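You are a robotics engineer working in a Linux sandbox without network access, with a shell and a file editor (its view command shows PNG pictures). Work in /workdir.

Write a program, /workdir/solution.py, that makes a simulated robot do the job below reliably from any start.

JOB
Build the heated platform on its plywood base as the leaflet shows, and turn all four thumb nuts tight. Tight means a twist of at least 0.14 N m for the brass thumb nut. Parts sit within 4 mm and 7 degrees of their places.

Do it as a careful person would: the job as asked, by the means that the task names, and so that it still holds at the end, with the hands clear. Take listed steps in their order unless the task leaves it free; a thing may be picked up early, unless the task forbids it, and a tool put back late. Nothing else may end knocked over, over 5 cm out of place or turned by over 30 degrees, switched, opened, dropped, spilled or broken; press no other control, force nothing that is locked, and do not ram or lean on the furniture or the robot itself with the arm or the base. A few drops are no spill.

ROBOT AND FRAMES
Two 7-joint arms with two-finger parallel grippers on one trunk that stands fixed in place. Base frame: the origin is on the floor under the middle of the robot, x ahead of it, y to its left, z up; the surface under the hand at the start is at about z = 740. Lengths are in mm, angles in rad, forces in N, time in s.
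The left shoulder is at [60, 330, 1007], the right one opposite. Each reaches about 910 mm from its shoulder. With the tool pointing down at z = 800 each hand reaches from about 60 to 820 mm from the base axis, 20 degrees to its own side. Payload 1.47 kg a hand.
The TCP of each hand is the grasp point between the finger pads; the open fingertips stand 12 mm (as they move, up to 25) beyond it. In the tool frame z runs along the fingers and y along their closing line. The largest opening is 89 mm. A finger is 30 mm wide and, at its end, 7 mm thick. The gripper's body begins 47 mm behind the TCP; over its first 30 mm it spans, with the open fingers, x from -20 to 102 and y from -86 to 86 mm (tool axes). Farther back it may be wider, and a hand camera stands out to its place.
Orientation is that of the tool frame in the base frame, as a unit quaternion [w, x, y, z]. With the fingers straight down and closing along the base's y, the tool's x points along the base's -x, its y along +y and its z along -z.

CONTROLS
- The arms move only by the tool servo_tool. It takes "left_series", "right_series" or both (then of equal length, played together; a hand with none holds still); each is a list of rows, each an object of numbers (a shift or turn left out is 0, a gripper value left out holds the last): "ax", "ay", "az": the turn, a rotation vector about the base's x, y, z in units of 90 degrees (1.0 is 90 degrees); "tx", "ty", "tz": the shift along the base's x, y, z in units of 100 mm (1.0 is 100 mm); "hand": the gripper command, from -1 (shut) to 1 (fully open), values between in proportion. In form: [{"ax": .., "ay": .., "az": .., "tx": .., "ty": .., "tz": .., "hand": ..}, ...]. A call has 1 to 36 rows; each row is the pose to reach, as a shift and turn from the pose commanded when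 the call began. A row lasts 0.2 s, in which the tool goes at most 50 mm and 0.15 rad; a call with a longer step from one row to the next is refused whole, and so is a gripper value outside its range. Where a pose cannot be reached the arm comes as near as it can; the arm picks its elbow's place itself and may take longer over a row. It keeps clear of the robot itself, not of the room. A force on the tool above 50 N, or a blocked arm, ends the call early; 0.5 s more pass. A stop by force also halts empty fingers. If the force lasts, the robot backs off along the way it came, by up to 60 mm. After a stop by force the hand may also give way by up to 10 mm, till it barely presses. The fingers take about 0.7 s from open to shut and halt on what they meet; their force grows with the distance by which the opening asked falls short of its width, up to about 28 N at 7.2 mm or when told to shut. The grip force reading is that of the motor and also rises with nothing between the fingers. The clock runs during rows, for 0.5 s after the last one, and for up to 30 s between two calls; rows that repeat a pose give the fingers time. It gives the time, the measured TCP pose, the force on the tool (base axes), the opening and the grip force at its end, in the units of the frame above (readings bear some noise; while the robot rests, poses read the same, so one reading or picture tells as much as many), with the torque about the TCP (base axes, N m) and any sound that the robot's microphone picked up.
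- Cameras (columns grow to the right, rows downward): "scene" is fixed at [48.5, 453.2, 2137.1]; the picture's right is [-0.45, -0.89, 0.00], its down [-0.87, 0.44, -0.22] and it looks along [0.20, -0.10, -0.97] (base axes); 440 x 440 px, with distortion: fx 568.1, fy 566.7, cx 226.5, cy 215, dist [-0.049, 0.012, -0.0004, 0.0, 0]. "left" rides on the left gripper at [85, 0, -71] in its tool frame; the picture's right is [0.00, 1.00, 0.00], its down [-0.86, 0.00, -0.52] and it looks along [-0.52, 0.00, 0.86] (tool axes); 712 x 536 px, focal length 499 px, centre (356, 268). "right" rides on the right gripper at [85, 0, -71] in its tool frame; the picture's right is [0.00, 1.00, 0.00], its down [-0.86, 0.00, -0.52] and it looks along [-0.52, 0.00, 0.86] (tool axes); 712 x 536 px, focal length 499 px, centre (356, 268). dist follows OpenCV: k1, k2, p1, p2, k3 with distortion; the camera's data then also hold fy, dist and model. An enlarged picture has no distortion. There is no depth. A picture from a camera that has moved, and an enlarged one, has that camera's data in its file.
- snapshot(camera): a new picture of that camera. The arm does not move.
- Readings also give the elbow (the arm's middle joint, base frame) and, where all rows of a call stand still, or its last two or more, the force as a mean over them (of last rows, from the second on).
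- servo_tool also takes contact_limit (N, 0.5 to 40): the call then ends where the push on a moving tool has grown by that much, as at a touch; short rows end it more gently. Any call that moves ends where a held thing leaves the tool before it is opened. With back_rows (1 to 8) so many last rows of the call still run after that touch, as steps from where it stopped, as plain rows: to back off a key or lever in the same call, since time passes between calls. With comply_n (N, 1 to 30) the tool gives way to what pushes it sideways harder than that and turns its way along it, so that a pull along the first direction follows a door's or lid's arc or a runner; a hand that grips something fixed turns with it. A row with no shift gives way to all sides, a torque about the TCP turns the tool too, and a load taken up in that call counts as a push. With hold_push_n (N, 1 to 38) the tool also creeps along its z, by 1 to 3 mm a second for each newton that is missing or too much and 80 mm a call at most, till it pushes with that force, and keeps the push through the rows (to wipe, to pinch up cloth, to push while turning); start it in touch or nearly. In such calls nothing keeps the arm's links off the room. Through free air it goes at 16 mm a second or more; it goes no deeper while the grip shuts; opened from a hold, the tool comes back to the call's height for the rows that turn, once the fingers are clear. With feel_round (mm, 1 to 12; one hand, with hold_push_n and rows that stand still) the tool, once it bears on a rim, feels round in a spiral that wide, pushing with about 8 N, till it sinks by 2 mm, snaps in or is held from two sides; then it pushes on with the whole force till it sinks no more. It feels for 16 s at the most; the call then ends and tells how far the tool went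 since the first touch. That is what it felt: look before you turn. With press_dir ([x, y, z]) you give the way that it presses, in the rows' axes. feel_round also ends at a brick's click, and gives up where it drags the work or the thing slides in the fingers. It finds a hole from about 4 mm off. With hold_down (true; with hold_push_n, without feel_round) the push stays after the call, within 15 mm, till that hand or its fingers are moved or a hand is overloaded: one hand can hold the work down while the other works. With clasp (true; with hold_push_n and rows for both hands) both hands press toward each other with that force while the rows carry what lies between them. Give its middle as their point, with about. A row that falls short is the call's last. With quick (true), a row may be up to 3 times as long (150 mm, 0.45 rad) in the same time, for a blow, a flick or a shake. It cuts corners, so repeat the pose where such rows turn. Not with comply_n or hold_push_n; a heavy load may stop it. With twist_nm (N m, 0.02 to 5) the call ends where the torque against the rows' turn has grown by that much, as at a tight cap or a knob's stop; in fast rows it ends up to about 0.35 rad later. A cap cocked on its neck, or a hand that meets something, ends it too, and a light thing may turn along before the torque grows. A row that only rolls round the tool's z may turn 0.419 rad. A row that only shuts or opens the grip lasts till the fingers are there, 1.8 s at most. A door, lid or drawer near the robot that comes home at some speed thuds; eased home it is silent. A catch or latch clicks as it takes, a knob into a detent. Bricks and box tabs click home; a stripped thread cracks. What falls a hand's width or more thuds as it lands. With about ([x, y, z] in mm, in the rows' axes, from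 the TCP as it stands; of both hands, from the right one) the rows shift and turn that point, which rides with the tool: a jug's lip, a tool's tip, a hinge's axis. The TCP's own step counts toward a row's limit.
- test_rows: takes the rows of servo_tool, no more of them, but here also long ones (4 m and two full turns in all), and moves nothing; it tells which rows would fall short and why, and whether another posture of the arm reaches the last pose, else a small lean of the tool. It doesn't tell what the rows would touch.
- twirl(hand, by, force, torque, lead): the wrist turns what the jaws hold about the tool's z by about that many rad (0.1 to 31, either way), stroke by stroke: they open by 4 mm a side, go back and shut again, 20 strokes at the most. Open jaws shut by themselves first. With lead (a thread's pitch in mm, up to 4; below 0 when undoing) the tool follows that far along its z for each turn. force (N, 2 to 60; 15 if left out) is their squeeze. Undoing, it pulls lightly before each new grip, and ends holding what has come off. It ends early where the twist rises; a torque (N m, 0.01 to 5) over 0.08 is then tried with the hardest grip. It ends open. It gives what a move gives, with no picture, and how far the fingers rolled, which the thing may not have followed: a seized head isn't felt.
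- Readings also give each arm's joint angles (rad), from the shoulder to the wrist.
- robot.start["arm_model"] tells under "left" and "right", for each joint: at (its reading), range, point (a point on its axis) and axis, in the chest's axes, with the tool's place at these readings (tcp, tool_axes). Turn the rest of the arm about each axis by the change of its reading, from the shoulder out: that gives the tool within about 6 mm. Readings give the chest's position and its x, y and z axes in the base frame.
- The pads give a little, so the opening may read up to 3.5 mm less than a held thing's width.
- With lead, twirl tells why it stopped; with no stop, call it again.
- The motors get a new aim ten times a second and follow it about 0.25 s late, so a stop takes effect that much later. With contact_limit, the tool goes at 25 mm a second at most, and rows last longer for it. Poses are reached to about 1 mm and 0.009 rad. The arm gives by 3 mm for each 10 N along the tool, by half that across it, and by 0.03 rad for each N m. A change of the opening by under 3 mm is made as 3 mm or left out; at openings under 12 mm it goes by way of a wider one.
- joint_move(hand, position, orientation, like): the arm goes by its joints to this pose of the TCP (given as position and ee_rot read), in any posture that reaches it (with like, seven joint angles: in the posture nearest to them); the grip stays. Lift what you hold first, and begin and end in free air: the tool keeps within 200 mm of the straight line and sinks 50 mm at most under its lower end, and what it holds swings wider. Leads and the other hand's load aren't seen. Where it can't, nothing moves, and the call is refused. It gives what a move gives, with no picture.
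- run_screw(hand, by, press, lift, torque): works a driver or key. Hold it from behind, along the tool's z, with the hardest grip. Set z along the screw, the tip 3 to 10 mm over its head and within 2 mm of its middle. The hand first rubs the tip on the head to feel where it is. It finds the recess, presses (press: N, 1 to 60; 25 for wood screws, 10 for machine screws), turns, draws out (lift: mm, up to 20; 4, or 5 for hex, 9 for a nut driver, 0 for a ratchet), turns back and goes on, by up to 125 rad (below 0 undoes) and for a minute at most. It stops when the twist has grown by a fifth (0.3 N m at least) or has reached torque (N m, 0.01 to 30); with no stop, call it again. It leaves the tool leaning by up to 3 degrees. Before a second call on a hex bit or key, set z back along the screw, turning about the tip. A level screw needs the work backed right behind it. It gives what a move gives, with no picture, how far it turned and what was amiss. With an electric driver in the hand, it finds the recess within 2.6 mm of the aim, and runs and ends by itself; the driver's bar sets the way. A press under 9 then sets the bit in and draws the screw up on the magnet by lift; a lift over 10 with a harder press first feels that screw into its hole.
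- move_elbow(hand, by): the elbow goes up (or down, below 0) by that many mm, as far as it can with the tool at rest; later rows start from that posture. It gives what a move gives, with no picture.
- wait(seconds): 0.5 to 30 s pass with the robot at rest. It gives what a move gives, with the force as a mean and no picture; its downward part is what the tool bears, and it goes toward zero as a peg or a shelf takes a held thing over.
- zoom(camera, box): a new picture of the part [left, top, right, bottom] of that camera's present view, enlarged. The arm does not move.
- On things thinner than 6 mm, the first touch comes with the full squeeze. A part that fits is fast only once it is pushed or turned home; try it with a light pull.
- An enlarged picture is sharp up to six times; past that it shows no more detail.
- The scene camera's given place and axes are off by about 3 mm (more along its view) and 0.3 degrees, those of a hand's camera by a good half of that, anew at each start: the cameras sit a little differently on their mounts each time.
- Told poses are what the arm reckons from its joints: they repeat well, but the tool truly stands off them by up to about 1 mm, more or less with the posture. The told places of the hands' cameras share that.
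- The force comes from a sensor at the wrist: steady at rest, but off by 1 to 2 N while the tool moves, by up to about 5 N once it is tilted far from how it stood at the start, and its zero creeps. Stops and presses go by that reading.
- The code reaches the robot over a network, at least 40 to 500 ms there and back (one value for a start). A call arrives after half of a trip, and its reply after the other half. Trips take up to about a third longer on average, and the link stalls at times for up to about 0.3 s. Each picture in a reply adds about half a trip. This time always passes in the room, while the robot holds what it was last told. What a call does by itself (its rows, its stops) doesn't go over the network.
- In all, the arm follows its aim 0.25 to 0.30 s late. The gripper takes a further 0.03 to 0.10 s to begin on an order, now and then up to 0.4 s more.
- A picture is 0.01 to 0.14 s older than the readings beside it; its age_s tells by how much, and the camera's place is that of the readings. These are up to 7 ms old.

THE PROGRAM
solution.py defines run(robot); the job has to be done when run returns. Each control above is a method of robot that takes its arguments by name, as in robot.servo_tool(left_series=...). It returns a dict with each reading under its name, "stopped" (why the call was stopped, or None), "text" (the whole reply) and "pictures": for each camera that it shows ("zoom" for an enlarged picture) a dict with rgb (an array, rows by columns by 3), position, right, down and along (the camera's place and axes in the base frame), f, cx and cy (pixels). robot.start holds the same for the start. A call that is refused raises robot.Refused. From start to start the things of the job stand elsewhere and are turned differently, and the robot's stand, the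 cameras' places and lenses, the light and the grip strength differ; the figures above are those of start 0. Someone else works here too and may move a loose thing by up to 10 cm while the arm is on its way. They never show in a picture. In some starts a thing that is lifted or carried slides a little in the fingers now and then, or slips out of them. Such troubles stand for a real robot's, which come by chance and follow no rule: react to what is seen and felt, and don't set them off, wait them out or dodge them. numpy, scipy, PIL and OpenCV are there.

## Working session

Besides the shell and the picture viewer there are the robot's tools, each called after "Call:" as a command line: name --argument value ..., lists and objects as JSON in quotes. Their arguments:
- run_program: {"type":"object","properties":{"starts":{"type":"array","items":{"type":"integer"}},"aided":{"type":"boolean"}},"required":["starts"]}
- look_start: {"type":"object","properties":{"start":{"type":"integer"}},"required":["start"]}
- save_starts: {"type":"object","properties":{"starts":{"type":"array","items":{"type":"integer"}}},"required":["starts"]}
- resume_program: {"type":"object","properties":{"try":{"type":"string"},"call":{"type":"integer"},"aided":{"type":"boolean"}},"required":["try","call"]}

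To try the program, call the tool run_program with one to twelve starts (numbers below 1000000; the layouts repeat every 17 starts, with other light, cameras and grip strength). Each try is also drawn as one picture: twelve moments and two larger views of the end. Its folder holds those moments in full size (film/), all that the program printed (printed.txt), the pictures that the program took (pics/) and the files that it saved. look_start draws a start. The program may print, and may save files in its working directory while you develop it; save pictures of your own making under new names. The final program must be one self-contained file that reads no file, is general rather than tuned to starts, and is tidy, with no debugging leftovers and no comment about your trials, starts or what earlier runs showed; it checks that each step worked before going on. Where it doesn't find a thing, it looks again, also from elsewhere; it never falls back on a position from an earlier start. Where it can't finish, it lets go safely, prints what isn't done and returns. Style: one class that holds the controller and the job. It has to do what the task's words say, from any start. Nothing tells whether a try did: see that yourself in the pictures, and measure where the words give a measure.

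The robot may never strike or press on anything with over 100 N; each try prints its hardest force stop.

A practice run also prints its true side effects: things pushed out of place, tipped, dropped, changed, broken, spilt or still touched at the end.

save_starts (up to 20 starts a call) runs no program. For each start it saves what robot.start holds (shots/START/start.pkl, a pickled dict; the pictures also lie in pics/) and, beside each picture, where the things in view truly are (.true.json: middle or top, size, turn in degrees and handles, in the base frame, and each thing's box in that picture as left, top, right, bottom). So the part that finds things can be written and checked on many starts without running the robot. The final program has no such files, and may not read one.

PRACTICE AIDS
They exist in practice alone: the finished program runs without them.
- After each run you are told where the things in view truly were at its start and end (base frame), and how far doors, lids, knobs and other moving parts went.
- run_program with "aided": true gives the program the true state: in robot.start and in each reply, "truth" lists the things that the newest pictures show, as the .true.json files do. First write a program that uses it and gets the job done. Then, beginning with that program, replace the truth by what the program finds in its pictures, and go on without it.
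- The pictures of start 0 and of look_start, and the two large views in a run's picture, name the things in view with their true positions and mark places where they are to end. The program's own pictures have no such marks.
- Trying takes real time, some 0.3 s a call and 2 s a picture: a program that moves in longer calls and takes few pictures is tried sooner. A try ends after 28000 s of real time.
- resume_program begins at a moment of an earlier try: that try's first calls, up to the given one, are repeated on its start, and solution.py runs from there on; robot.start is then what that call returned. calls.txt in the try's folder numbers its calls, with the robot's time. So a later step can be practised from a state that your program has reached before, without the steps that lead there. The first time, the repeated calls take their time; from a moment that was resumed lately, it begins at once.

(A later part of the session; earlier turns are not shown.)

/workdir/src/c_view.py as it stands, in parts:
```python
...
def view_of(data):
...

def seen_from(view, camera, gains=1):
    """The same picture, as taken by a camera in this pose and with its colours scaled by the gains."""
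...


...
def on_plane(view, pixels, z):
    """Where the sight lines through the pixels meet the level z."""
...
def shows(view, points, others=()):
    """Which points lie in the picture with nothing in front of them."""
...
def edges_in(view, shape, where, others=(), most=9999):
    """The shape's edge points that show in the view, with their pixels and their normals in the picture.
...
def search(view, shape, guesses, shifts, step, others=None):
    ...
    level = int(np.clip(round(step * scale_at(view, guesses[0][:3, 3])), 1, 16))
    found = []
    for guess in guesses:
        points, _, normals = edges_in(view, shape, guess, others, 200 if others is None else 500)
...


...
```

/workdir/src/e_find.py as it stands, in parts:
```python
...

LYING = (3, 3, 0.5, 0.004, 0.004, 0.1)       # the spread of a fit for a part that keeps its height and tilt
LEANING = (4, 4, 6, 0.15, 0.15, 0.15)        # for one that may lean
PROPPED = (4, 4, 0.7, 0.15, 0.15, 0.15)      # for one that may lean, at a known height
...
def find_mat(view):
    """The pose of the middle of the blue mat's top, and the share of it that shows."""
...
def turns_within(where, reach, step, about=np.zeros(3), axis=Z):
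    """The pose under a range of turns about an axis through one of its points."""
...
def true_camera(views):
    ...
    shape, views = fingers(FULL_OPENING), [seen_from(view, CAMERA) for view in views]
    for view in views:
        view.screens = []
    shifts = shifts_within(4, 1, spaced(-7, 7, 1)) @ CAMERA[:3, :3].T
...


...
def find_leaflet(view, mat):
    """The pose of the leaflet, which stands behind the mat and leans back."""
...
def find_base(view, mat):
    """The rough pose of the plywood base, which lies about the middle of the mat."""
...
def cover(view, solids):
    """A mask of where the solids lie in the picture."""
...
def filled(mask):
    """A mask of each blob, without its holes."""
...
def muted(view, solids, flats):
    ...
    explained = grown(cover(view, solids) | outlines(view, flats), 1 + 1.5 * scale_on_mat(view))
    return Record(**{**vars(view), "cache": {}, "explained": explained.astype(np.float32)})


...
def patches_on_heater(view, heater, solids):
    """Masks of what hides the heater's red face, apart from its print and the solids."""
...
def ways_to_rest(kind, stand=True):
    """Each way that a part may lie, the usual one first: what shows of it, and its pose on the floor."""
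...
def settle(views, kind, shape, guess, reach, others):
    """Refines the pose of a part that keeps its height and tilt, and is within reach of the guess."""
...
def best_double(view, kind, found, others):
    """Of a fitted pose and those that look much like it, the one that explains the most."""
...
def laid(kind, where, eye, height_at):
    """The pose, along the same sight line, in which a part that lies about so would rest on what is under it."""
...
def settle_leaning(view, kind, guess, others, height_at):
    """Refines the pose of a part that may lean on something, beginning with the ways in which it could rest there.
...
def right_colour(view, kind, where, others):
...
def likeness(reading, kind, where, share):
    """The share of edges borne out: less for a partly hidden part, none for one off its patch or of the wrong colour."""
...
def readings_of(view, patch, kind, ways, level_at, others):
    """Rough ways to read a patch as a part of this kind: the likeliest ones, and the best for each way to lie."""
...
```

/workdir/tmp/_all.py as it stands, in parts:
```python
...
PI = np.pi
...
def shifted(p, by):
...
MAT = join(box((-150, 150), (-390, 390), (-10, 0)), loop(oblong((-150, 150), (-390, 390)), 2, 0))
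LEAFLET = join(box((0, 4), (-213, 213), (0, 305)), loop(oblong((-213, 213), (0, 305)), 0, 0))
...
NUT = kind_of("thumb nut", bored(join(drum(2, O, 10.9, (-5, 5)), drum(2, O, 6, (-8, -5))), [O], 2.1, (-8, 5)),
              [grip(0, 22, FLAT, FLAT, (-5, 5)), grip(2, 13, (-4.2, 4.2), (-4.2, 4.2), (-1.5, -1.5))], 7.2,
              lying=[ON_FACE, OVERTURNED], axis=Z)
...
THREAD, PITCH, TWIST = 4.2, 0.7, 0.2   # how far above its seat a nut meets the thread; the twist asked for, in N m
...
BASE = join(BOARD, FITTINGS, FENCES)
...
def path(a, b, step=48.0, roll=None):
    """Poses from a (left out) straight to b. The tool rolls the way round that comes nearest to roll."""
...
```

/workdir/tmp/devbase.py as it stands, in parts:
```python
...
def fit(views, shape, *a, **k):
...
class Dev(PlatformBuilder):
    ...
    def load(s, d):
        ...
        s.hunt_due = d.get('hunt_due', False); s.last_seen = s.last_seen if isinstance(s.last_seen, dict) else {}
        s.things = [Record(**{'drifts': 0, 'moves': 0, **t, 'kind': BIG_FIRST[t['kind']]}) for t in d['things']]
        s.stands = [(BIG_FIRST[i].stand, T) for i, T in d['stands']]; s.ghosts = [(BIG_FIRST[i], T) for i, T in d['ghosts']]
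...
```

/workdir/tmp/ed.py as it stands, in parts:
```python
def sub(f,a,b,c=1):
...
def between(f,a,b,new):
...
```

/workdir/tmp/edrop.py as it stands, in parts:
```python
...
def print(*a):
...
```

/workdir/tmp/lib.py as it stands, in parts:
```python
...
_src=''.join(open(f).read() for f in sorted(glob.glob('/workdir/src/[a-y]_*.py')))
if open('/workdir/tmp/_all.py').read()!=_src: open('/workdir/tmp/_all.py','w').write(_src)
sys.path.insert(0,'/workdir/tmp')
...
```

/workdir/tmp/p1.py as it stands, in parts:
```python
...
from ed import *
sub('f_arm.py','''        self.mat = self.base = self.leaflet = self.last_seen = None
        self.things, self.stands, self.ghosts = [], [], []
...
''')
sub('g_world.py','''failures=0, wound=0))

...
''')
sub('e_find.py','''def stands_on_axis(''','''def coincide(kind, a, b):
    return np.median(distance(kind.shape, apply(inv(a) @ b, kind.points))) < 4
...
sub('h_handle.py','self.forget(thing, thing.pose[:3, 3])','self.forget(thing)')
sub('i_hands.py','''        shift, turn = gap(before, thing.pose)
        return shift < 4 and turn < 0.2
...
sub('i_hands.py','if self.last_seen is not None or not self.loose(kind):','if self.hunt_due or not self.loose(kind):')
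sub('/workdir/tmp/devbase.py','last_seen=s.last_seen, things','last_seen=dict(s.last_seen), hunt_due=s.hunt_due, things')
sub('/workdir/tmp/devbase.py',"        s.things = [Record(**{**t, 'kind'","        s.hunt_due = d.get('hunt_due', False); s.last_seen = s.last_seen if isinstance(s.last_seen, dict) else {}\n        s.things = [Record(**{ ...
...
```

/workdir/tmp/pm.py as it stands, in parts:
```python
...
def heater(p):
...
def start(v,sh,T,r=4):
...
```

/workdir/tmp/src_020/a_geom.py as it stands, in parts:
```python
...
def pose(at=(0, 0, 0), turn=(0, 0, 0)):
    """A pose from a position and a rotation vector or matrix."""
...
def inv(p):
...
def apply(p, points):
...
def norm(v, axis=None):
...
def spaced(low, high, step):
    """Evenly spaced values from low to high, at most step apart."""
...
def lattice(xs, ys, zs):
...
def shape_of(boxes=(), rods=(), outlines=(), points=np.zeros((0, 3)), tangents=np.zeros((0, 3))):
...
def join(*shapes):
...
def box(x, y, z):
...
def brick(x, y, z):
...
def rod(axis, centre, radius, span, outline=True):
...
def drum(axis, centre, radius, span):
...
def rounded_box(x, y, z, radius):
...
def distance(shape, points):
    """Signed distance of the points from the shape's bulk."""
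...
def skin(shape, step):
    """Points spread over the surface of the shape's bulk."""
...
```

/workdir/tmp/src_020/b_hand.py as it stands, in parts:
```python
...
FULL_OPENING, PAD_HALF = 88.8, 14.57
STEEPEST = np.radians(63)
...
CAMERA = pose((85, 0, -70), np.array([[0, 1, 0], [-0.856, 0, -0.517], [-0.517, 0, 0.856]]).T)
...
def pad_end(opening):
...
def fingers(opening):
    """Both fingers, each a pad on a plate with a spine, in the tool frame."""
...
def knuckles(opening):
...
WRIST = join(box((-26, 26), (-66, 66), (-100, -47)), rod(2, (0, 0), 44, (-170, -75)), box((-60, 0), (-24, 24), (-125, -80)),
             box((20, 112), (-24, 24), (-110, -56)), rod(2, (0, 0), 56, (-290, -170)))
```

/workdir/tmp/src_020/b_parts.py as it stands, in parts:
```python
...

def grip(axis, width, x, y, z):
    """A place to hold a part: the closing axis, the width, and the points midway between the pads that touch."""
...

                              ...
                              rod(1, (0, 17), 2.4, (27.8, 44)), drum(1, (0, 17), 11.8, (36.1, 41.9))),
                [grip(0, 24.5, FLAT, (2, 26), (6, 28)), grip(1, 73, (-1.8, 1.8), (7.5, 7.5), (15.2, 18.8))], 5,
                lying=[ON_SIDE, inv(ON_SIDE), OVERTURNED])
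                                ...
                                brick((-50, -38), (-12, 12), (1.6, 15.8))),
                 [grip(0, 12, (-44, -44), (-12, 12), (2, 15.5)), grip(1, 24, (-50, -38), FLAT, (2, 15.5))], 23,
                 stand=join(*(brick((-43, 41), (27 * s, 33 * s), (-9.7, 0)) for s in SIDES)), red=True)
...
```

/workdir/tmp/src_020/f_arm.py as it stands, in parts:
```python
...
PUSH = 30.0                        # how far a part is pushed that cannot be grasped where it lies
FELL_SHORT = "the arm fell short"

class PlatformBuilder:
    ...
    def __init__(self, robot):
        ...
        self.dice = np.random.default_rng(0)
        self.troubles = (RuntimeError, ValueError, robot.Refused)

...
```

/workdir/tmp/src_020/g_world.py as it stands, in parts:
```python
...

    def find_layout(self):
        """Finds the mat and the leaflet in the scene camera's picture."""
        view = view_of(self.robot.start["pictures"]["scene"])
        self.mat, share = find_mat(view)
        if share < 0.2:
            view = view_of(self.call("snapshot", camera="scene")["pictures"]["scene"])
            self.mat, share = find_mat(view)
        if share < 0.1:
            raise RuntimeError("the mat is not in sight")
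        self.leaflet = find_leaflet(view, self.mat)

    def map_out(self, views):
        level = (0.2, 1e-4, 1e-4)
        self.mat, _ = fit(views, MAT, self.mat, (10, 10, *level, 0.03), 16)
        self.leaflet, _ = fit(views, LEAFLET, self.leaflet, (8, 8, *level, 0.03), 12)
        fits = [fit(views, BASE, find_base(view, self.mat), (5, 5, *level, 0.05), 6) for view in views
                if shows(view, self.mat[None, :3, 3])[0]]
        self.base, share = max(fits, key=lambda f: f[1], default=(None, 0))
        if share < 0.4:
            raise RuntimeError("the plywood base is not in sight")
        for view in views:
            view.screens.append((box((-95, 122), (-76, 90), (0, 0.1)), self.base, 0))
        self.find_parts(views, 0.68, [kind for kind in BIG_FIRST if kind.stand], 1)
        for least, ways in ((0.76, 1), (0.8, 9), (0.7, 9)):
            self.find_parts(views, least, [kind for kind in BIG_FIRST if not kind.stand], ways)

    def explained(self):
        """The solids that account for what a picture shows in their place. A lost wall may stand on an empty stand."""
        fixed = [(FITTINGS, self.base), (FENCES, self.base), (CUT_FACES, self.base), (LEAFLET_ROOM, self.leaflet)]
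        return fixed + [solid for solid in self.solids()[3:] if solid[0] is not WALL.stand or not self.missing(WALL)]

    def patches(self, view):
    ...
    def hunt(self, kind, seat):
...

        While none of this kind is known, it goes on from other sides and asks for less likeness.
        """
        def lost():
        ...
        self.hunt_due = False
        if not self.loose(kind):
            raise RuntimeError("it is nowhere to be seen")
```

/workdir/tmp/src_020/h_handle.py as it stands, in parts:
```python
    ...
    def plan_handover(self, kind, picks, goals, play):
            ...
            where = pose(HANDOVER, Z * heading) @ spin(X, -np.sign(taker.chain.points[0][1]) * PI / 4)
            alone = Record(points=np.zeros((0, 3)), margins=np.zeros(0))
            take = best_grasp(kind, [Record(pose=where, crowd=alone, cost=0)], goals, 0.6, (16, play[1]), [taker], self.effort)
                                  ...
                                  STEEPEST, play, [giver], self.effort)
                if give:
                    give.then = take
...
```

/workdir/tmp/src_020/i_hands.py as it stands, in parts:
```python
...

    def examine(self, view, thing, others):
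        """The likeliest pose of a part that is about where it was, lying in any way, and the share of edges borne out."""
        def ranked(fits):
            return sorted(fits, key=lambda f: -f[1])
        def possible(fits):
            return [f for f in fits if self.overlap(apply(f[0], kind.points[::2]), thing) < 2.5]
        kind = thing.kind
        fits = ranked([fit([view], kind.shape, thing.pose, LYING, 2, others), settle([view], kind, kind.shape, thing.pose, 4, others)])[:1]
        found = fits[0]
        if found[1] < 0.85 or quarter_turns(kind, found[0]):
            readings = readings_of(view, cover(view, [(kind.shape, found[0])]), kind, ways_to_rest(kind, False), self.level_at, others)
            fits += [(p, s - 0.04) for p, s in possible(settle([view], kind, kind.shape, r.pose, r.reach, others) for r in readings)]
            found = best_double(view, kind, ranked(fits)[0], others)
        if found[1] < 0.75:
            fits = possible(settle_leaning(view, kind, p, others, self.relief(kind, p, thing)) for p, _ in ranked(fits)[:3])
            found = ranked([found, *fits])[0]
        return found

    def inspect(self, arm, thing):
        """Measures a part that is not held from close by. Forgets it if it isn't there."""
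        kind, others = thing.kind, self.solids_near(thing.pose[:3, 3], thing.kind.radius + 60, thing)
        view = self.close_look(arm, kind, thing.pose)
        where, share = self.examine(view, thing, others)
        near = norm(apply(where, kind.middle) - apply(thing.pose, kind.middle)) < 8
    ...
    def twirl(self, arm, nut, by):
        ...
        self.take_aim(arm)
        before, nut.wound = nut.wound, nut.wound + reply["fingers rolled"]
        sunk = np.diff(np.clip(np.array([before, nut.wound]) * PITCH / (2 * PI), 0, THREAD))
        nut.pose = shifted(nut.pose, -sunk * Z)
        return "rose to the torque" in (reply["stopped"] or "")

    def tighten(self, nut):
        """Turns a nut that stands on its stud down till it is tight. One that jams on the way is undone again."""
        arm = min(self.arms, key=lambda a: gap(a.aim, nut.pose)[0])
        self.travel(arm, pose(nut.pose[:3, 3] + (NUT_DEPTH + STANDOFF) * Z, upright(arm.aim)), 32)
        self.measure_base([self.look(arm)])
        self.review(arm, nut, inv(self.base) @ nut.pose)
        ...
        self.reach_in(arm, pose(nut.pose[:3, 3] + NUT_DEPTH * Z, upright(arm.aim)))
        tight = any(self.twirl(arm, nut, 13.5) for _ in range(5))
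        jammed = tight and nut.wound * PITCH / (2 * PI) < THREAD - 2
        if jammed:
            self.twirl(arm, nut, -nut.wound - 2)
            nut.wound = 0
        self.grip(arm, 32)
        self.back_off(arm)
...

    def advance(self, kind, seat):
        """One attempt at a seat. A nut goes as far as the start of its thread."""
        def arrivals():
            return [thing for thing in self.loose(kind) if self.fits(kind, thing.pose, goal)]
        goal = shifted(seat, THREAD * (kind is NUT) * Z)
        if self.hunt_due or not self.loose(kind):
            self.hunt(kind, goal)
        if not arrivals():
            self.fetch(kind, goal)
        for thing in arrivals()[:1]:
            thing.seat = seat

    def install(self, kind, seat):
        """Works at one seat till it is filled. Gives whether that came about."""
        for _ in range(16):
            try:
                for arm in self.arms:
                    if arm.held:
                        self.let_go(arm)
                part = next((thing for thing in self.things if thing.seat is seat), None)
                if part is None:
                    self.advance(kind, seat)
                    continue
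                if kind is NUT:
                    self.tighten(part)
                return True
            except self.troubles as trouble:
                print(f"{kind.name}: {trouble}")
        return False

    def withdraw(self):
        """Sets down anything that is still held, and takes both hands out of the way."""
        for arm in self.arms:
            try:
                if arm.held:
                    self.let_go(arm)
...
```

```bash
cd /workdir && python3 - <<'EOF'
import sys; sys.path.insert(0,'/workdir/tmp')
from ed import *
sub('i_hands.py','''        tight = any(self.twirl(arm, nut, 13.5) for _ in range(5))
        jammed = tight and nut.wound * PITCH / (2 * PI) < THREAD - 2
        if jammed:
            self.twirl(arm, nut, -nut.wound - 2)
            nut.wound = 0
''','''        tight = any(self.twirl(arm, nut, 13.5) and (nut.sunk > THREAD - 0.4 or self.twirl(arm, nut, 13.5))
                    for _ in range(5))
        jammed = tight and nut.sunk < THREAD - 2
        if jammed:
            self.twirl(arm, nut, -nut.sunk / PITCH * 2 * PI - 2)
''')
sub('i_hands.py','''        before, nut.wound = nut.wound, nut.wound + reply["fingers rolled"]
        sunk = np.diff(np.clip(np.array([before, nut.wound]) * PITCH / (2 * PI), 0, THREAD))
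        nut.pose = shifted(nut.pose, -sunk * Z)
''','''        sunk = np.clip(nut.sunk + np.sign(by) * abs(reply["fingers rolled"]) * PITCH / (2 * PI), 0, THREAD)
        nut.pose, nut.sunk = shifted(nut.pose, (nut.sunk - sunk) * Z), sunk
''')
sub('i_hands.py','''        """Turns a nut that stands on its stud down till it is tight. One that jams on the way is undone again."""''',
'''        """Turns a nut that stands on its stud down till it is tight.

        A twist that rises before the nut is down is tried again, and a nut that jams high up is undone.
        """''')
sub('g_world.py','wound=0','sunk=0')
sub('f_arm.py','(RuntimeError, ValueError, robot.Refused)','(RuntimeError, ValueError, IndexError, cv2.error, robot.Refused)')
between('g_world.py','    def find_layout(self):','        for view in views:\n            view.screens.append','''    def find_layout(self):
        """Finds the mat and the leaflet in the scene camera's picture, if need be with the arms out of its way."""
        view = view_of(self.robot.start["pictures"]["scene"])
        self.mat, share = find_mat(view)
        if share < 0.25:
            for arm in self.arms:
                self.move(arm, arm.rest)
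            view = view_of(self.call("snapshot", camera="scene")["pictures"]["scene"])
            self.mat, share = find_mat(view)
        if share < 0.1:
            raise RuntimeError("the mat is not in sight")
        self.leaflet = find_leaflet(view, self.mat)

    def locate_base(self, views):
        """Finds the plywood base in the views or, failing that, in new ones from other sides."""
        for heading in (0, PI / 2, PI, -PI / 2):
            fits = [fit(views, BASE, find_base(view, self.mat), (5, 5, *LEVEL, 0.05), 6) for view in views
                    if shows(view, self.mat[None, :3, 3])[0]]
            self.base, share = max(fits, key=lambda f: f[1], default=(None, 0))
            if share > 0.4:
                return
            arm = self.look_down(self.arms, (0, 0, 330), [heading], True)
            views = [self.look(arm)] if arm else []
        raise RuntimeError("the plywood base is not in sight")

    def map_out(self, views):
        """Refines the mat and the leaflet, and finds the base and the parts: first those that lie as is usual."""
        self.mat, _ = fit(views, MAT, self.mat, (10, 10, *LEVEL, 0.03), 16)
        self.leaflet, _ = fit(views, LEAFLET, self.leaflet, (8, 8, *LEVEL, 0.03), 12)
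        self.locate_base(views)
''')
sub('e_find.py','''LYING = (3, 3, 0.5, 0.004, 0.004, 0.1)       # the spread of a fit for a part that keeps its height and tilt
''','''LEVEL = (0.2, 1e-4, 1e-4)                    # the spread of a fit's height and tilt for what stands on the table
LYING = (3, 3, 0.5, 0.004, 0.004, 0.1)       # the whole spread for a part that keeps its height and tilt
''')
sub('g_world.py','''        if not self.loose(kind):
            raise RuntimeError("it is nowhere to be seen")
''','')
sub('g_world.py','''        While none of this kind is known, it goes on from other sides and asks for less likeness.
''','''        While none of this kind is known, it goes on from other sides and asks for less likeness.
''')
between('i_hands.py','    def advance(self, kind, seat):','    def withdraw(self):','''    def advance(self, kind, seat):
        """One attempt at a seat. A nut goes as far as the start of its thread. Gives whether there was a part to try."""
        def arrivals():
            return [thing for thing in self.loose(kind) if self.fits(kind, thing.pose, goal)]
        goal = shifted(seat, THREAD * (kind is NUT) * Z)
        if self.hunt_due or not self.loose(kind):
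            self.hunt(kind, goal)
        if not self.loose(kind):
            return False
        if not arrivals():
            self.fetch(kind, goal)
        for thing in arrivals()[:1]:
            thing.seat = seat
        return True

    def install(self, kind, seat):
        """Works at one seat till it is filled. Gives whether that came about."""
        for _ in range(ATTEMPTS):
            try:
                for arm in self.arms:
                    if arm.held:
                        self.let_go(arm)
                part = next((thing for thing in self.things if thing.seat is seat), None)
                if part:
                    if kind is NUT:
                        self.tighten(part)
                    return True
                if not self.advance(kind, seat):
                    print(f"{kind.name}: it is nowhere to be seen")
                    break
            except self.troubles as trouble:
                print(f"{kind.name}: {trouble}")
        return False

''')
sub('f_arm.py','''FELL_SHORT =''','''ATTEMPTS = 20                      # at each seat
FELL_SHORT =''')
sub('/workdir/tmp/devbase.py',"{'drifts': 0, 'moves': 0,","{'drifts': 0, 'moves': 0, 'sunk': 0,")
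EOF
./mk; awk 'length>120{print FILENAME":"FNR": "length}' src/*.py | wc -l; awk 'length>120{print FILENAME":"FNR": "$0}' src/*.py | cut -c5-; grep -rh "fingers rolled: -" runs/0*/log.txt | head -2
```

```text
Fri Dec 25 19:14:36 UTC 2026
45
a_geom.py:106:     return shape_of([(centre + by, half) for centre, half in shape.boxes], rods, outlines, shape.points + by, shape.tangents)
a_geom.py:191:         cells = shape.boxes + [(centre, np.where(r, radius, half)) for r, (_, centre, radius, half) in zip(rounds, shape.rods)]
b_hand.py:24:     layers = ((PAD_HALF, pad_end(opening), 2.75, 0, 1.5), (16.05, tip, 4.22, 1.5, 6.84), (7.76, tip - 10, 2.4, 6.84, 14.04))
b_hand.py:43: WRIST = join(box((-26, 26), (-66, 66), (-100, -47)), rod(2, (0, 0), 44, (-170, -75)), box((-60, 0), (-24, 24), (-125, -80)),
b_parts.py:17:                  *(box((x, x), (-76, 90), (-9, 0)) for x in (-95, 122)), *(box((-95, 122), (y, y), (-9, 0)) for y in (-76, 90)))
b_parts.py:84:     return Record(name=name, shape=shape, grips=grips, entry=entry, twins=[np.eye(4), *twins], rests=[np.eye(4), *lying],
b_parts.py:102:                 *(grip(2, 24, x, (-2.5, 2.5), (12, 12)) for x in ((-23, 23), (-63, -46), (46, 63), (-84, -79), (79, 84)))],
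b_parts.py:107: MOTOR = kind_of("motor", join(brick((-12.6, 12.6), (-28.6, 28.6), (0, 3.6)), rounded_box((-12.25, 12.25), (0, 27.8), (3.6, 30), 2),
b_parts.py:112: HEATER = kind_of("heater", join(bored(bored(brick((-50, 50), (-50, 50), (0, 1.6)), STUDS, 2.4, [1.6]), STUDS, 3.86, [1.6]),
c_view.py:23:     return Record(**{**vars(view), "camera": camera, "eye": camera[:3, 3], "rgb": np.float32(gains) * view.rgb, "cache": {}})
c_view.py:110:             clear = np.minimum(clear, 1 - 0.7 * cv2.resize(view.explained, clear.shape[::-1], interpolation=cv2.INTER_AREA))
e_find.py:185:     return len(edges_in(view, kind.shape, where, others)[0]) * (share - 0.4) * (1 if right_colour(view, kind, where, others) else 0.3)
e_find.py:202:         rise, slope_x, slope_y = linprog(X, -levers, points[:, 2] - height_at(points), bounds=[(-99, 99), (-0.3, 0.3), (-0.3, 0.3)]).x
e_find.py:211:         least, most = np.percentile(height_at(points, -1) - points[:, 2], 98), (height_at(points, 1) - points[:, 2]).max()
e_find.py:241:     stays = np.abs(apply(laid(kind, where, view.eye, height_at), kind.points) - apply(where, kind.points))[:, 2].max() < 6
e_find.py:265:     """The share of edges borne out: less for a partly hidden part, none for one off its patch or of the wrong colour."""
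e_find.py:287:     for level, (way, (shape, rest)) in itertools.product(np.unique(level_at(on_plane(view, cells, MAT_TOP + 5))), enumerate(ways)):
e_find.py:295:             found += [Record(score=score, view=view, room=room, shape=shape, pose=where, way=way, reach=1.7 * step if kind.big else 1.3 * step, others=others)
e_plan.py:94:             room = hand_room(apply(inv(frame), place.crowd.points), place.crowd.margins, hold.width, opening, hold.offsets)
f_arm.py:57:             reply = self.call("zoom", camera=arm.side, box=[int(v) for v in np.r_[middle - half, middle + half].round()])
f_arm.py:173:             tool = shifted(tool, apply(self.mat, place) - (tool @ CAMERA)[:3, 3] + centred * place[2] * (sight / sight[2] - Z))
f_arm.py:186:         """A cost for going through the postures, for being near the joints' limits, and for repeating a failed grasp."""
g_world.py:25:         """A function for the height of all that stands round a part: at points, or the least (-1) or most (1) near them."""
g_world.py:56:         """Forgets a part that proved not to be there. A weak reading of it stays as a ghost, to be taken up less readily."""
g_world.py:66:         base, share = fit(views, work, found[0][1] if found else level, (3, 3, 1, 0.004, 0.004, 0.02), 2, others, mean=level)
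g_world.py:134:             found += patches_on_heater(view, heater, [solid for solid in solids[4:] if solid[1][2, 3] > heater[2, 3] + 2])
g_world.py:156:         rough, fine, wanted = [r for view in views for r in self.readings_in(view, kind, ways, thorough)], [], self.missing(kind)
g_world.py:162:                 r.pose, share = found if right_colour(r.view, kind, found[0], r.others) else best_double(r.view, kind, found, r.others)
h_handle.py:23:             return np.min([rim] + [distance(shape, apply(inv(where), points + 4 * Z)) for shape, where, _ in self.solids()[1:]], 0)
h_handle.py:24:         spots, count = apply(self.mat, lattice(*(spaced(-h, h, 15) for h in MAT_HALF - 25), [0])), int(np.ceil(norm(span) / 20))
h_handle.py:43:         arms = self.arms if kind.slat else [arm, min(self.arms, key=lambda a: norm(a.chain.points[0] - self.base[:3, 3]))]
h_handle.py:65:             take = best_grasp(kind, [Record(pose=where, crowd=alone, cost=0)], goals, 0.6, (16, play[1]), [taker], self.effort)
h_handle.py:67:                 hand = apply(where @ take.tool, np.vstack([skin(s, 4.0) for s in (fingers(take.openings[0]), knuckles(take.openings[0]), WRIST)]))
h_handle.py:69:                 give = best_grasp(kind, picks, [Record(pose=p, crowd=crowd, cost=take.cost) for p in equals(kind, where)],
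h_handle.py:79:         for margins, play in (((3.0, 1.5), (10, 6)), ((1.2, 0.4), (6, 4))) if seat is None or upright or kind.slat else ():
i_hands.py:37:         if self.move(arm, shifted(arm.aim, 8 * Z), step=5, contact_limit=15) or self.reading(arm, "force")[2] < empty - 3:
i_hands.py:87:         """The likeliest pose of a part that is about where it was, lying in any way, and the share of edges borne out."""
i_hands.py:93:         fits = ranked([fit([view], kind.shape, thing.pose, LYING, 2, others), settle([view], kind, kind.shape, thing.pose, 4, others)])[:1]
i_hands.py:96:             readings = readings_of(view, cover(view, [(kind.shape, found[0])]), kind, ways_to_rest(kind, False), self.level_at, others)
i_hands.py:97:             fits += [(p, s - 0.04) for p, s in possible(settle([view], kind, kind.shape, r.pose, r.reach, others) for r in readings)]
i_hands.py:100:             fits = possible(settle_leaning(view, kind, p, others, self.relief(kind, p, thing)) for p, _ in ranked(fits)[:3])
i_hands.py:124:         guesses = turns_within(tool @ arm.hold, 0.4 * free, max(1 / kind.radius, 0.025), apply(inv(arm.hold), 16 * Z), tool[:3, 1])
i_hands.py:128:         fits = [fit(views, kind.shape, guess, (3, 0.3, 3 * free, 0.006, 0.1 * free, 0.006), axes=tool) for guess in guesses]
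i_hands.py:273:         astray = [thing for thing in things if distance(BOARD, apply(inv(self.base), [thing.pose[:3, 3]]) * (1 - Z)) < 1]
i_hands.py:308:         """One attempt at a seat. A nut goes as far as the start of its thread. Gives whether there was a part to try."""
[280 688s]        TEXT fingers rolled: -3.019 | strokes: 2
[288 725s]        TEXT fingers rolled: -0.017 | strokes: 2 | stopped: the twist at the wrist rose to the torque asked for
```

```bash
cd /workdir && cat > tmp/p2.py <<'EOF'
import sys; sys.path.insert(0,'/workdir/tmp')
from ed import *
sub('a_geom.py','''    return shape_of([(centre + by, half) for centre, half in shape.boxes], rods, outlines, shape.points + by, shape.tangents)''',
'''    boxes = [(centre + by, half) for centre, half in shape.boxes]
    return shape_of(boxes, rods, outlines, shape.points + by, shape.tangents)''')
sub('a_geom.py','''        cells = shape.boxes + [(centre, np.where(r, radius, half)) for r, (_, centre, radius, half) in zip(rounds, shape.rods)]
        centres, halves = (np.array(values).T[..., None] for values in zip(*cells))''',
'''        rods = [(centre, np.where(r, radius, half)) for r, (_, centre, radius, half) in zip(rounds, shape.rods)]
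        centres, halves = (np.array(values).T[..., None] for values in zip(*shape.boxes, *rods))''')
sub('b_hand.py','''    layers = ((PAD_HALF, pad_end(opening), 2.75, 0, 1.5), (16.05, tip, 4.22, 1.5, 6.84), (7.76, tip - 10, 2.4, 6.84, 14.04))''',
'''    layers = ((PAD_HALF, pad_end(opening), 2.75, 0, 1.5), (16.05, tip, 4.22, 1.5, 6.84),
              (7.76, tip - 10, 2.4, 6.84, 14.04))''')
sub('b_hand.py','''rod(2, (0, 0), 44, (-170, -75)), box((-60, 0), (-24, 24), (-125, -80)),
             box((20, 112), (-24, 24), (-110, -56)), rod(2, (0, 0), 56, (-290, -170)))''',
'''box((-60, 0), (-24, 24), (-125, -80)),
             box((20, 112), (-24, 24), (-110, -56)), rod(2, (0, 0), 44, (-170, -75)), rod(2, (0, 0), 56, (-290, -170)))''')
sub('b_parts.py','''for x in (-95, 122)), *(box((-95, 122), (y, y)''','''for x in (-95, 122)),
                 *(box((-95, 122), (y, y)''')
sub('b_parts.py','''twins=[np.eye(4), *twins], rests=[np.eye(4), *lying],
                  leaning=[], doubles=[], stand=stand, axis=axis, red=red, pale=None, slat=False, points=points,
                  middle=middle,''','''twins=[np.eye(4), *twins],
                  rests=[np.eye(4), *lying], leaning=[], doubles=[], stand=stand, axis=axis, red=red, pale=None,
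                  slat=False, points=points, middle=middle,''')
sub('b_parts.py','''(12, 12)) for x in ((-23, 23)''','''(12, 12))
                  for x in ((-23, 23)''')
between('b_parts.py','MOTOR = kind_of','                [grip(0, 24.5','''MOTOR = kind_of("motor", motor_shape(),
''')
between('b_parts.py','HEATER = kind_of','                 [grip(0, 12,','''HEATER = kind_of("heater", heater_shape(),
''')
sub('b_parts.py','''def grip(axis,''','''def motor_shape():
    """The foot, the gearbox, the can with its cap, the shaft and the pinion."""
    shaft = (0, 17)
    return join(brick((-12.6, 12.6), (-28.6, 28.6), (0, 3.6)), rounded_box((-12.25, 12.25), (0, 27.8), (3.6, 30), 2),
                drum(1, shaft, 10.95, (-26.8, 0)), drum(1, shaft, 7.7, (-29, -26.8)), rod(1, shaft, 2.4, (27.8, 44)),
                drum(1, shaft, 11.8, (36.1, 41.9)))


def heater_shape():
    """The plate, with a ring round each hole, and the connector."""
    plate = bored(brick((-50, 50), (-50, 50), (0, 1.6)), STUDS, 2.4, [1.6])
    return join(bored(plate, STUDS, 3.86, [1.6]), brick((-50, -38), (-12, 12), (1.6, 15.8)))


def grip(axis,''')
sub('c_view.py','''    return Record(**{**vars(view), "camera": camera, "eye": camera[:3, 3], "rgb": np.float32(gains) * view.rgb, "cache": {}})''',
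'''    return changed(view, camera=camera, eye=camera[:3, 3], rgb=np.float32(gains) * view.rgb)''')
sub('c_view.py','''def seen_from(''','''def changed(view, **fields):
    return Record(**{**vars(view), "cache": {}, **fields})


def seen_from(''')
sub('e_find.py','''Record(**{**vars(view), "cache": {}, "explained": explained.astype(np.float32)})''','changed(view, explained=explained.astype(np.float32))')
sub('c_view.py','''            clear = np.minimum(clear, 1 - 0.7 * cv2.resize(view.explained, clear.shape[::-1], interpolation=cv2.INTER_AREA))''',
'''            explained = cv2.resize(view.explained, clear.shape[::-1], interpolation=cv2.INTER_AREA)
            clear = np.minimum(clear, 1 - 0.7 * explained)''')
sub('e_find.py','''    return len(edges_in(view, kind.shape, where, others)[0]) * (share - 0.4) * (1 if right_colour(view, kind, where, others) else 0.3)''',
'''    weight = len(edges_in(view, kind.shape, where, others)[0]) * (share - 0.4)
    return weight if right_colour(view, kind, where, others) else 0.3 * weight''')
sub('e_find.py','''        rise, slope_x, slope_y = linprog(X, -levers, points[:, 2] - height_at(points), bounds=[(-99, 99), (-0.3, 0.3), (-0.3, 0.3)]).x''',
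'''        bounds = [(None, None), (-0.3, 0.3), (-0.3, 0.3)]
        rise, slope_x, slope_y = linprog(X, -levers, points[:, 2] - height_at(points), bounds=bounds).x''')
sub('e_find.py','''        least, most = np.percentile(height_at(points, -1) - points[:, 2], 98), (height_at(points, 1) - points[:, 2]).max()''',
'''        least = np.percentile(height_at(points, -1) - points[:, 2], 98)
        most = (height_at(points, 1) - points[:, 2]).max()''')
sub('e_find.py','''    stays = np.abs(apply(laid(kind, where, view.eye, height_at), kind.points) - apply(where, kind.points))[:, 2].max() < 6
    return where, share - (0.05 if stays or kind.axis is not None else 0.12)''',
'''    falls = apply(laid(kind, where, view.eye, height_at), kind.points) - apply(where, kind.points)
    return where, share - (0.05 if np.abs(falls[:, 2]).max() < 6 or kind.axis is not None else 0.12)''')
sub('e_find.py','''"""The share of edges borne out: less for a partly hidden part, none for one off its patch or of the wrong colour."""''',
'''"""The share of edges borne out, reduced where the part is hidden or its edges are explained otherwise.

    It is none for a part that is off its patch or of the wrong colour.
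    """''')
sub('e_find.py','''    found = []
    for level, (way, (shape, rest)) in itertools.product(np.unique(level_at(on_plane(view, cells, MAT_TOP + 5))), enumerate(ways)):''',
'''    found, levels = [], np.unique(level_at(on_plane(view, cells, MAT_TOP + 5)))
    for level, (way, (shape, rest)) in itertools.product(levels, enumerate(ways)):''')
sub('e_find.py','''pose=where, way=way, reach=1.7 * step if kind.big else 1.3 * step, others=others)''','''pose=where, way=way, others=others,
                             reach=(1.7 if kind.big else 1.3) * step)''')
sub('e_plan.py','''            room = hand_room(apply(inv(frame), place.crowd.points), place.crowd.margins, hold.width, opening, hold.offsets)
            depths = np.minimum(deepest, room)''','''            points = apply(inv(frame), place.crowd.points)
            depths = np.minimum(deepest, hand_room(points, place.crowd.margins, hold.width, opening, hold.offsets))''')
sub('f_arm.py','''            reply = self.call("zoom", camera=arm.side, box=[int(v) for v in np.r_[middle - half, middle + half].round()])''',
'''            corners = np.r_[middle - half, middle + half].round()
            reply = self.call("zoom", camera=arm.side, box=[int(v) for v in corners])''')
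sub('f_arm.py','''            tool = shifted(tool, apply(self.mat, place) - (tool @ CAMERA)[:3, 3] + centred * place[2] * (sight / sight[2] - Z))''',
'''            eye = apply(self.mat, place) + centred * place[2] * (sight / sight[2] - Z)
            tool = shifted(tool, eye - (tool @ CAMERA)[:3, 3])''')
sub('f_arm.py','A cost for going through the postures, for being near the joints\' limits, and for repeating a failed grasp.','A cost for going through the postures, for nearing the joints\' limits, and for repeating a failed grasp.')
sub('g_world.py','A function for the height of all that stands round a part: at points, or the least (-1) or most (1) near them.','A function for the height of what stands round a part: at points, or the least (-1) or most (1) nearby.')
sub('g_world.py','Forgets a part that proved not to be there. A weak reading of it stays as a ghost, to be taken up less readily.','Forgets a part that proved not to be there. A weak reading stays as a ghost, to be taken up less readily.')
sub('g_world.py','''        base, share = fit(views, work, found[0][1] if found else level, (3, 3, 1, 0.004, 0.004, 0.02), 2, others, mean=level)''',
'''        guess = found[0][1] if found else level
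        base, share = fit(views, work, guess, (3, 3, 1, 0.004, 0.004, 0.02), 2, others, mean=level)''')
sub('g_world.py','''            found += patches_on_heater(view, heater, [solid for solid in solids[4:] if solid[1][2, 3] > heater[2, 3] + 2])''',
'''            above = [solid for solid in solids[4:] if solid[1][2, 3] > heater[2, 3] + 2]
            found += patches_on_heater(view, heater, above)''')
sub('g_world.py','''        rough, fine, wanted = [r for view in views for r in self.readings_in(view, kind, ways, thorough)], [], self.missing(kind)''',
'''        rough = [r for view in views for r in self.readings_in(view, kind, ways, thorough)]
        fine, wanted = [], self.missing(kind)''')
sub('g_world.py','''                r.pose, share = found if right_colour(r.view, kind, found[0], r.others) else best_double(r.view, kind, found, r.others)
                r.score = likeness(r, kind, r.pose, share)''','''                if not right_colour(r.view, kind, found[0], r.others):
                    found = best_double(r.view, kind, found, r.others)
                r.pose, r.score = found[0], likeness(r, kind, *found)''')
sub('h_handle.py','''            return np.min([rim] + [distance(shape, apply(inv(where), points + 4 * Z)) for shape, where, _ in self.solids()[1:]], 0)
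        spots, count = apply(self.mat, lattice(*(spaced(-h, h, 15) for h in MAT_HALF - 25), [0])), int(np.ceil(norm(span) / 20))''',
'''            gaps = [distance(shape, apply(inv(where), points + 4 * Z)) for shape, where, _ in self.solids()[1:]]
            return np.min([rim, *gaps], 0)
        spots = apply(self.mat, lattice(*(spaced(-h, h, 15) for h in MAT_HALF - 25), [0]))
        count = int(np.ceil(norm(span) / 20))''')
sub('h_handle.py','''        arms = self.arms if kind.slat else [arm, min(self.arms, key=lambda a: norm(a.chain.points[0] - self.base[:3, 3]))]''',
'''        nearer = min(self.arms, key=lambda a: norm(a.chain.points[0] - self.base[:3, 3]))
        arms = self.arms if kind.slat else [arm, nearer]''')
between('h_handle.py','            alone = Record(','                if give:','''            alone = Record(pose=where, crowd=Record(points=np.zeros((0, 3)), margins=np.zeros(0)), cost=0)
            take = best_grasp(kind, [alone], goals, 0.6, (16, play[1]), [taker], self.effort)
            if take and take.cost < 7:
                hand = skin(join(fingers(take.openings[0]), knuckles(take.openings[0]), WRIST), 4.0)
                crowd = Record(points=apply(where @ take.tool, hand), margins=np.full(len(hand), 10.0))
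                offers = [Record(pose=p, crowd=crowd, cost=take.cost) for p in equals(kind, where)]
                give = best_grasp(kind, picks, offers, STEEPEST, play, [giver], self.effort)
''')
sub('h_handle.py','''        for margins, play in (((3.0, 1.5), (10, 6)), ((1.2, 0.4), (6, 4))) if seat is None or upright or kind.slat else ():''',
'''        if seat is not None and not upright and not kind.slat:
            return None
        for margins, play in (((3.0, 1.5), (10, 6)), ((1.2, 0.4), (6, 4))):''')
sub('i_hands.py','''        if self.move(arm, shifted(arm.aim, 8 * Z), step=5, contact_limit=15) or self.reading(arm, "force")[2] < empty - 3:''',
'''        stopped = self.move(arm, shifted(arm.aim, 8 * Z), step=5, contact_limit=15)
        if stopped or self.reading(arm, "force")[2] < empty - 3:''')
between('i_hands.py','    def examine(','    def inspect(','''    def examine(self, view, thing, others):
        """The likeliest pose of a part that is about where it was, lying in any way, and its share of the edges."""
        def ranked(fits):
            return sorted(fits, key=lambda f: -f[1])

        def possible(fits):
            return [f for f in fits if self.overlap(apply(f[0], kind.points[::2]), thing) < 2.5]
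        kind = thing.kind
        found = ranked([fit([view], kind.shape, thing.pose, LYING, 2, others),
                        settle([view], kind, kind.shape, thing.pose, 4, others)])[0]
        fits = [found]
        if found[1] < 0.85 or quarter_turns(kind, found[0]):
            patch = cover(view, [(kind.shape, found[0])])
            readings = readings_of(view, patch, kind, ways_to_rest(kind, False), self.level_at, others)
            rivals = possible(settle([view], kind, kind.shape, r.pose, r.reach, others) for r in readings)
            fits = ranked(fits + [(where, share - 0.04) for where, share in rivals])
            found = best_double(view, kind, fits[0], others)
        if found[1] < 0.75:
            fits = possible(settle_leaning(view, kind, p, others, self.relief(kind, p, thing)) for p, _ in fits[:3])
            found = ranked([found, *fits])[0]
        return found

''')
sub('i_hands.py','''        guesses = turns_within(tool @ arm.hold, 0.4 * free, max(1 / kind.radius, 0.025), apply(inv(arm.hold), 16 * Z), tool[:3, 1])''',
'''        pivot = apply(inv(arm.hold), 16 * Z)
        guesses = turns_within(tool @ arm.hold, 0.4 * free, max(1 / kind.radius, 0.025), pivot, tool[:3, 1])''')
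sub('i_hands.py','''        fits = [fit(views, kind.shape, guess, (3, 0.3, 3 * free, 0.006, 0.1 * free, 0.006), axes=tool) for guess in guesses]''',
'''        spread = (3, 0.3, 3 * free, 0.006, 0.1 * free, 0.006)
        fits = [fit(views, kind.shape, guess, spread, axes=tool) for guess in guesses]''')
sub('i_hands.py','''        astray = [thing for thing in things if distance(BOARD, apply(inv(self.base), [thing.pose[:3, 3]]) * (1 - Z)) < 1]''',
'''        astray = [t for t in things if distance(BOARD, apply(inv(self.base), [t.pose[:3, 3]]) * (1 - Z)) < 1]''')
sub('i_hands.py','''"""One attempt at a seat. A nut goes as far as the start of its thread. Gives whether there was a part to try."""''',
'''"""One attempt at a seat; a nut goes as far as the start of its thread. Gives False if no part is found."""''')
EOF
python3 tmp/p2.py && ./mk; awk 'length>120{print FILENAME":"FNR": "$0}' src/*.py | cut -c5-; python3 -m pyflakes solution.py 2>&1 | head; python3 - <<'EOF'
import re,ast
s=open('/workdir/solution.py').read(); t=ast.parse(s)
names=[n.name for n in ast.walk(t) if isinstance(n,ast.FunctionDef)]+[x.id for n in t.body if isinstance(n,ast.Assign) for tg in n.targets for x in ast.walk(tg) if isinstance(x,ast.Name)]
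print([n for n in set(names) if len(re.findall(r'\b'+n+r'\b',s))<2], len(s.split('\n')), len(s))
EOF
```

```text
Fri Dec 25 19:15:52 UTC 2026
python3.13: No module named pyflakes
['__init__'] 2109 111956
```

```bash
cd /workdir; ls; wc -l solution.py src/*.py; cat mk
```

```text
__pycache__
lg
mk
pics
runs
shots
solution.py
src
start0
tmp
  2108 solution.py
   258 src/a_geom.py
    45 src/b_hand.py
   156 src/b_parts.py
   176 src/c_view.py
    80 src/d_kin.py
   310 src/e_find.py
   130 src/e_plan.py
   194 src/f_arm.py
   247 src/g_world.py
   140 src/h_handle.py
   368 src/i_hands.py
     4 src/z_job.py
  4216 total
#!/bin/bash
cd /workdir; cat src/[a-y]_*.py > solution.py
if [ -n "$1" ]; then cat tmp/devbase.py "$1" >> solution.py; else cat src/z_*.py >> solution.py; fi
python3 -m py_compile solution.py && date
```

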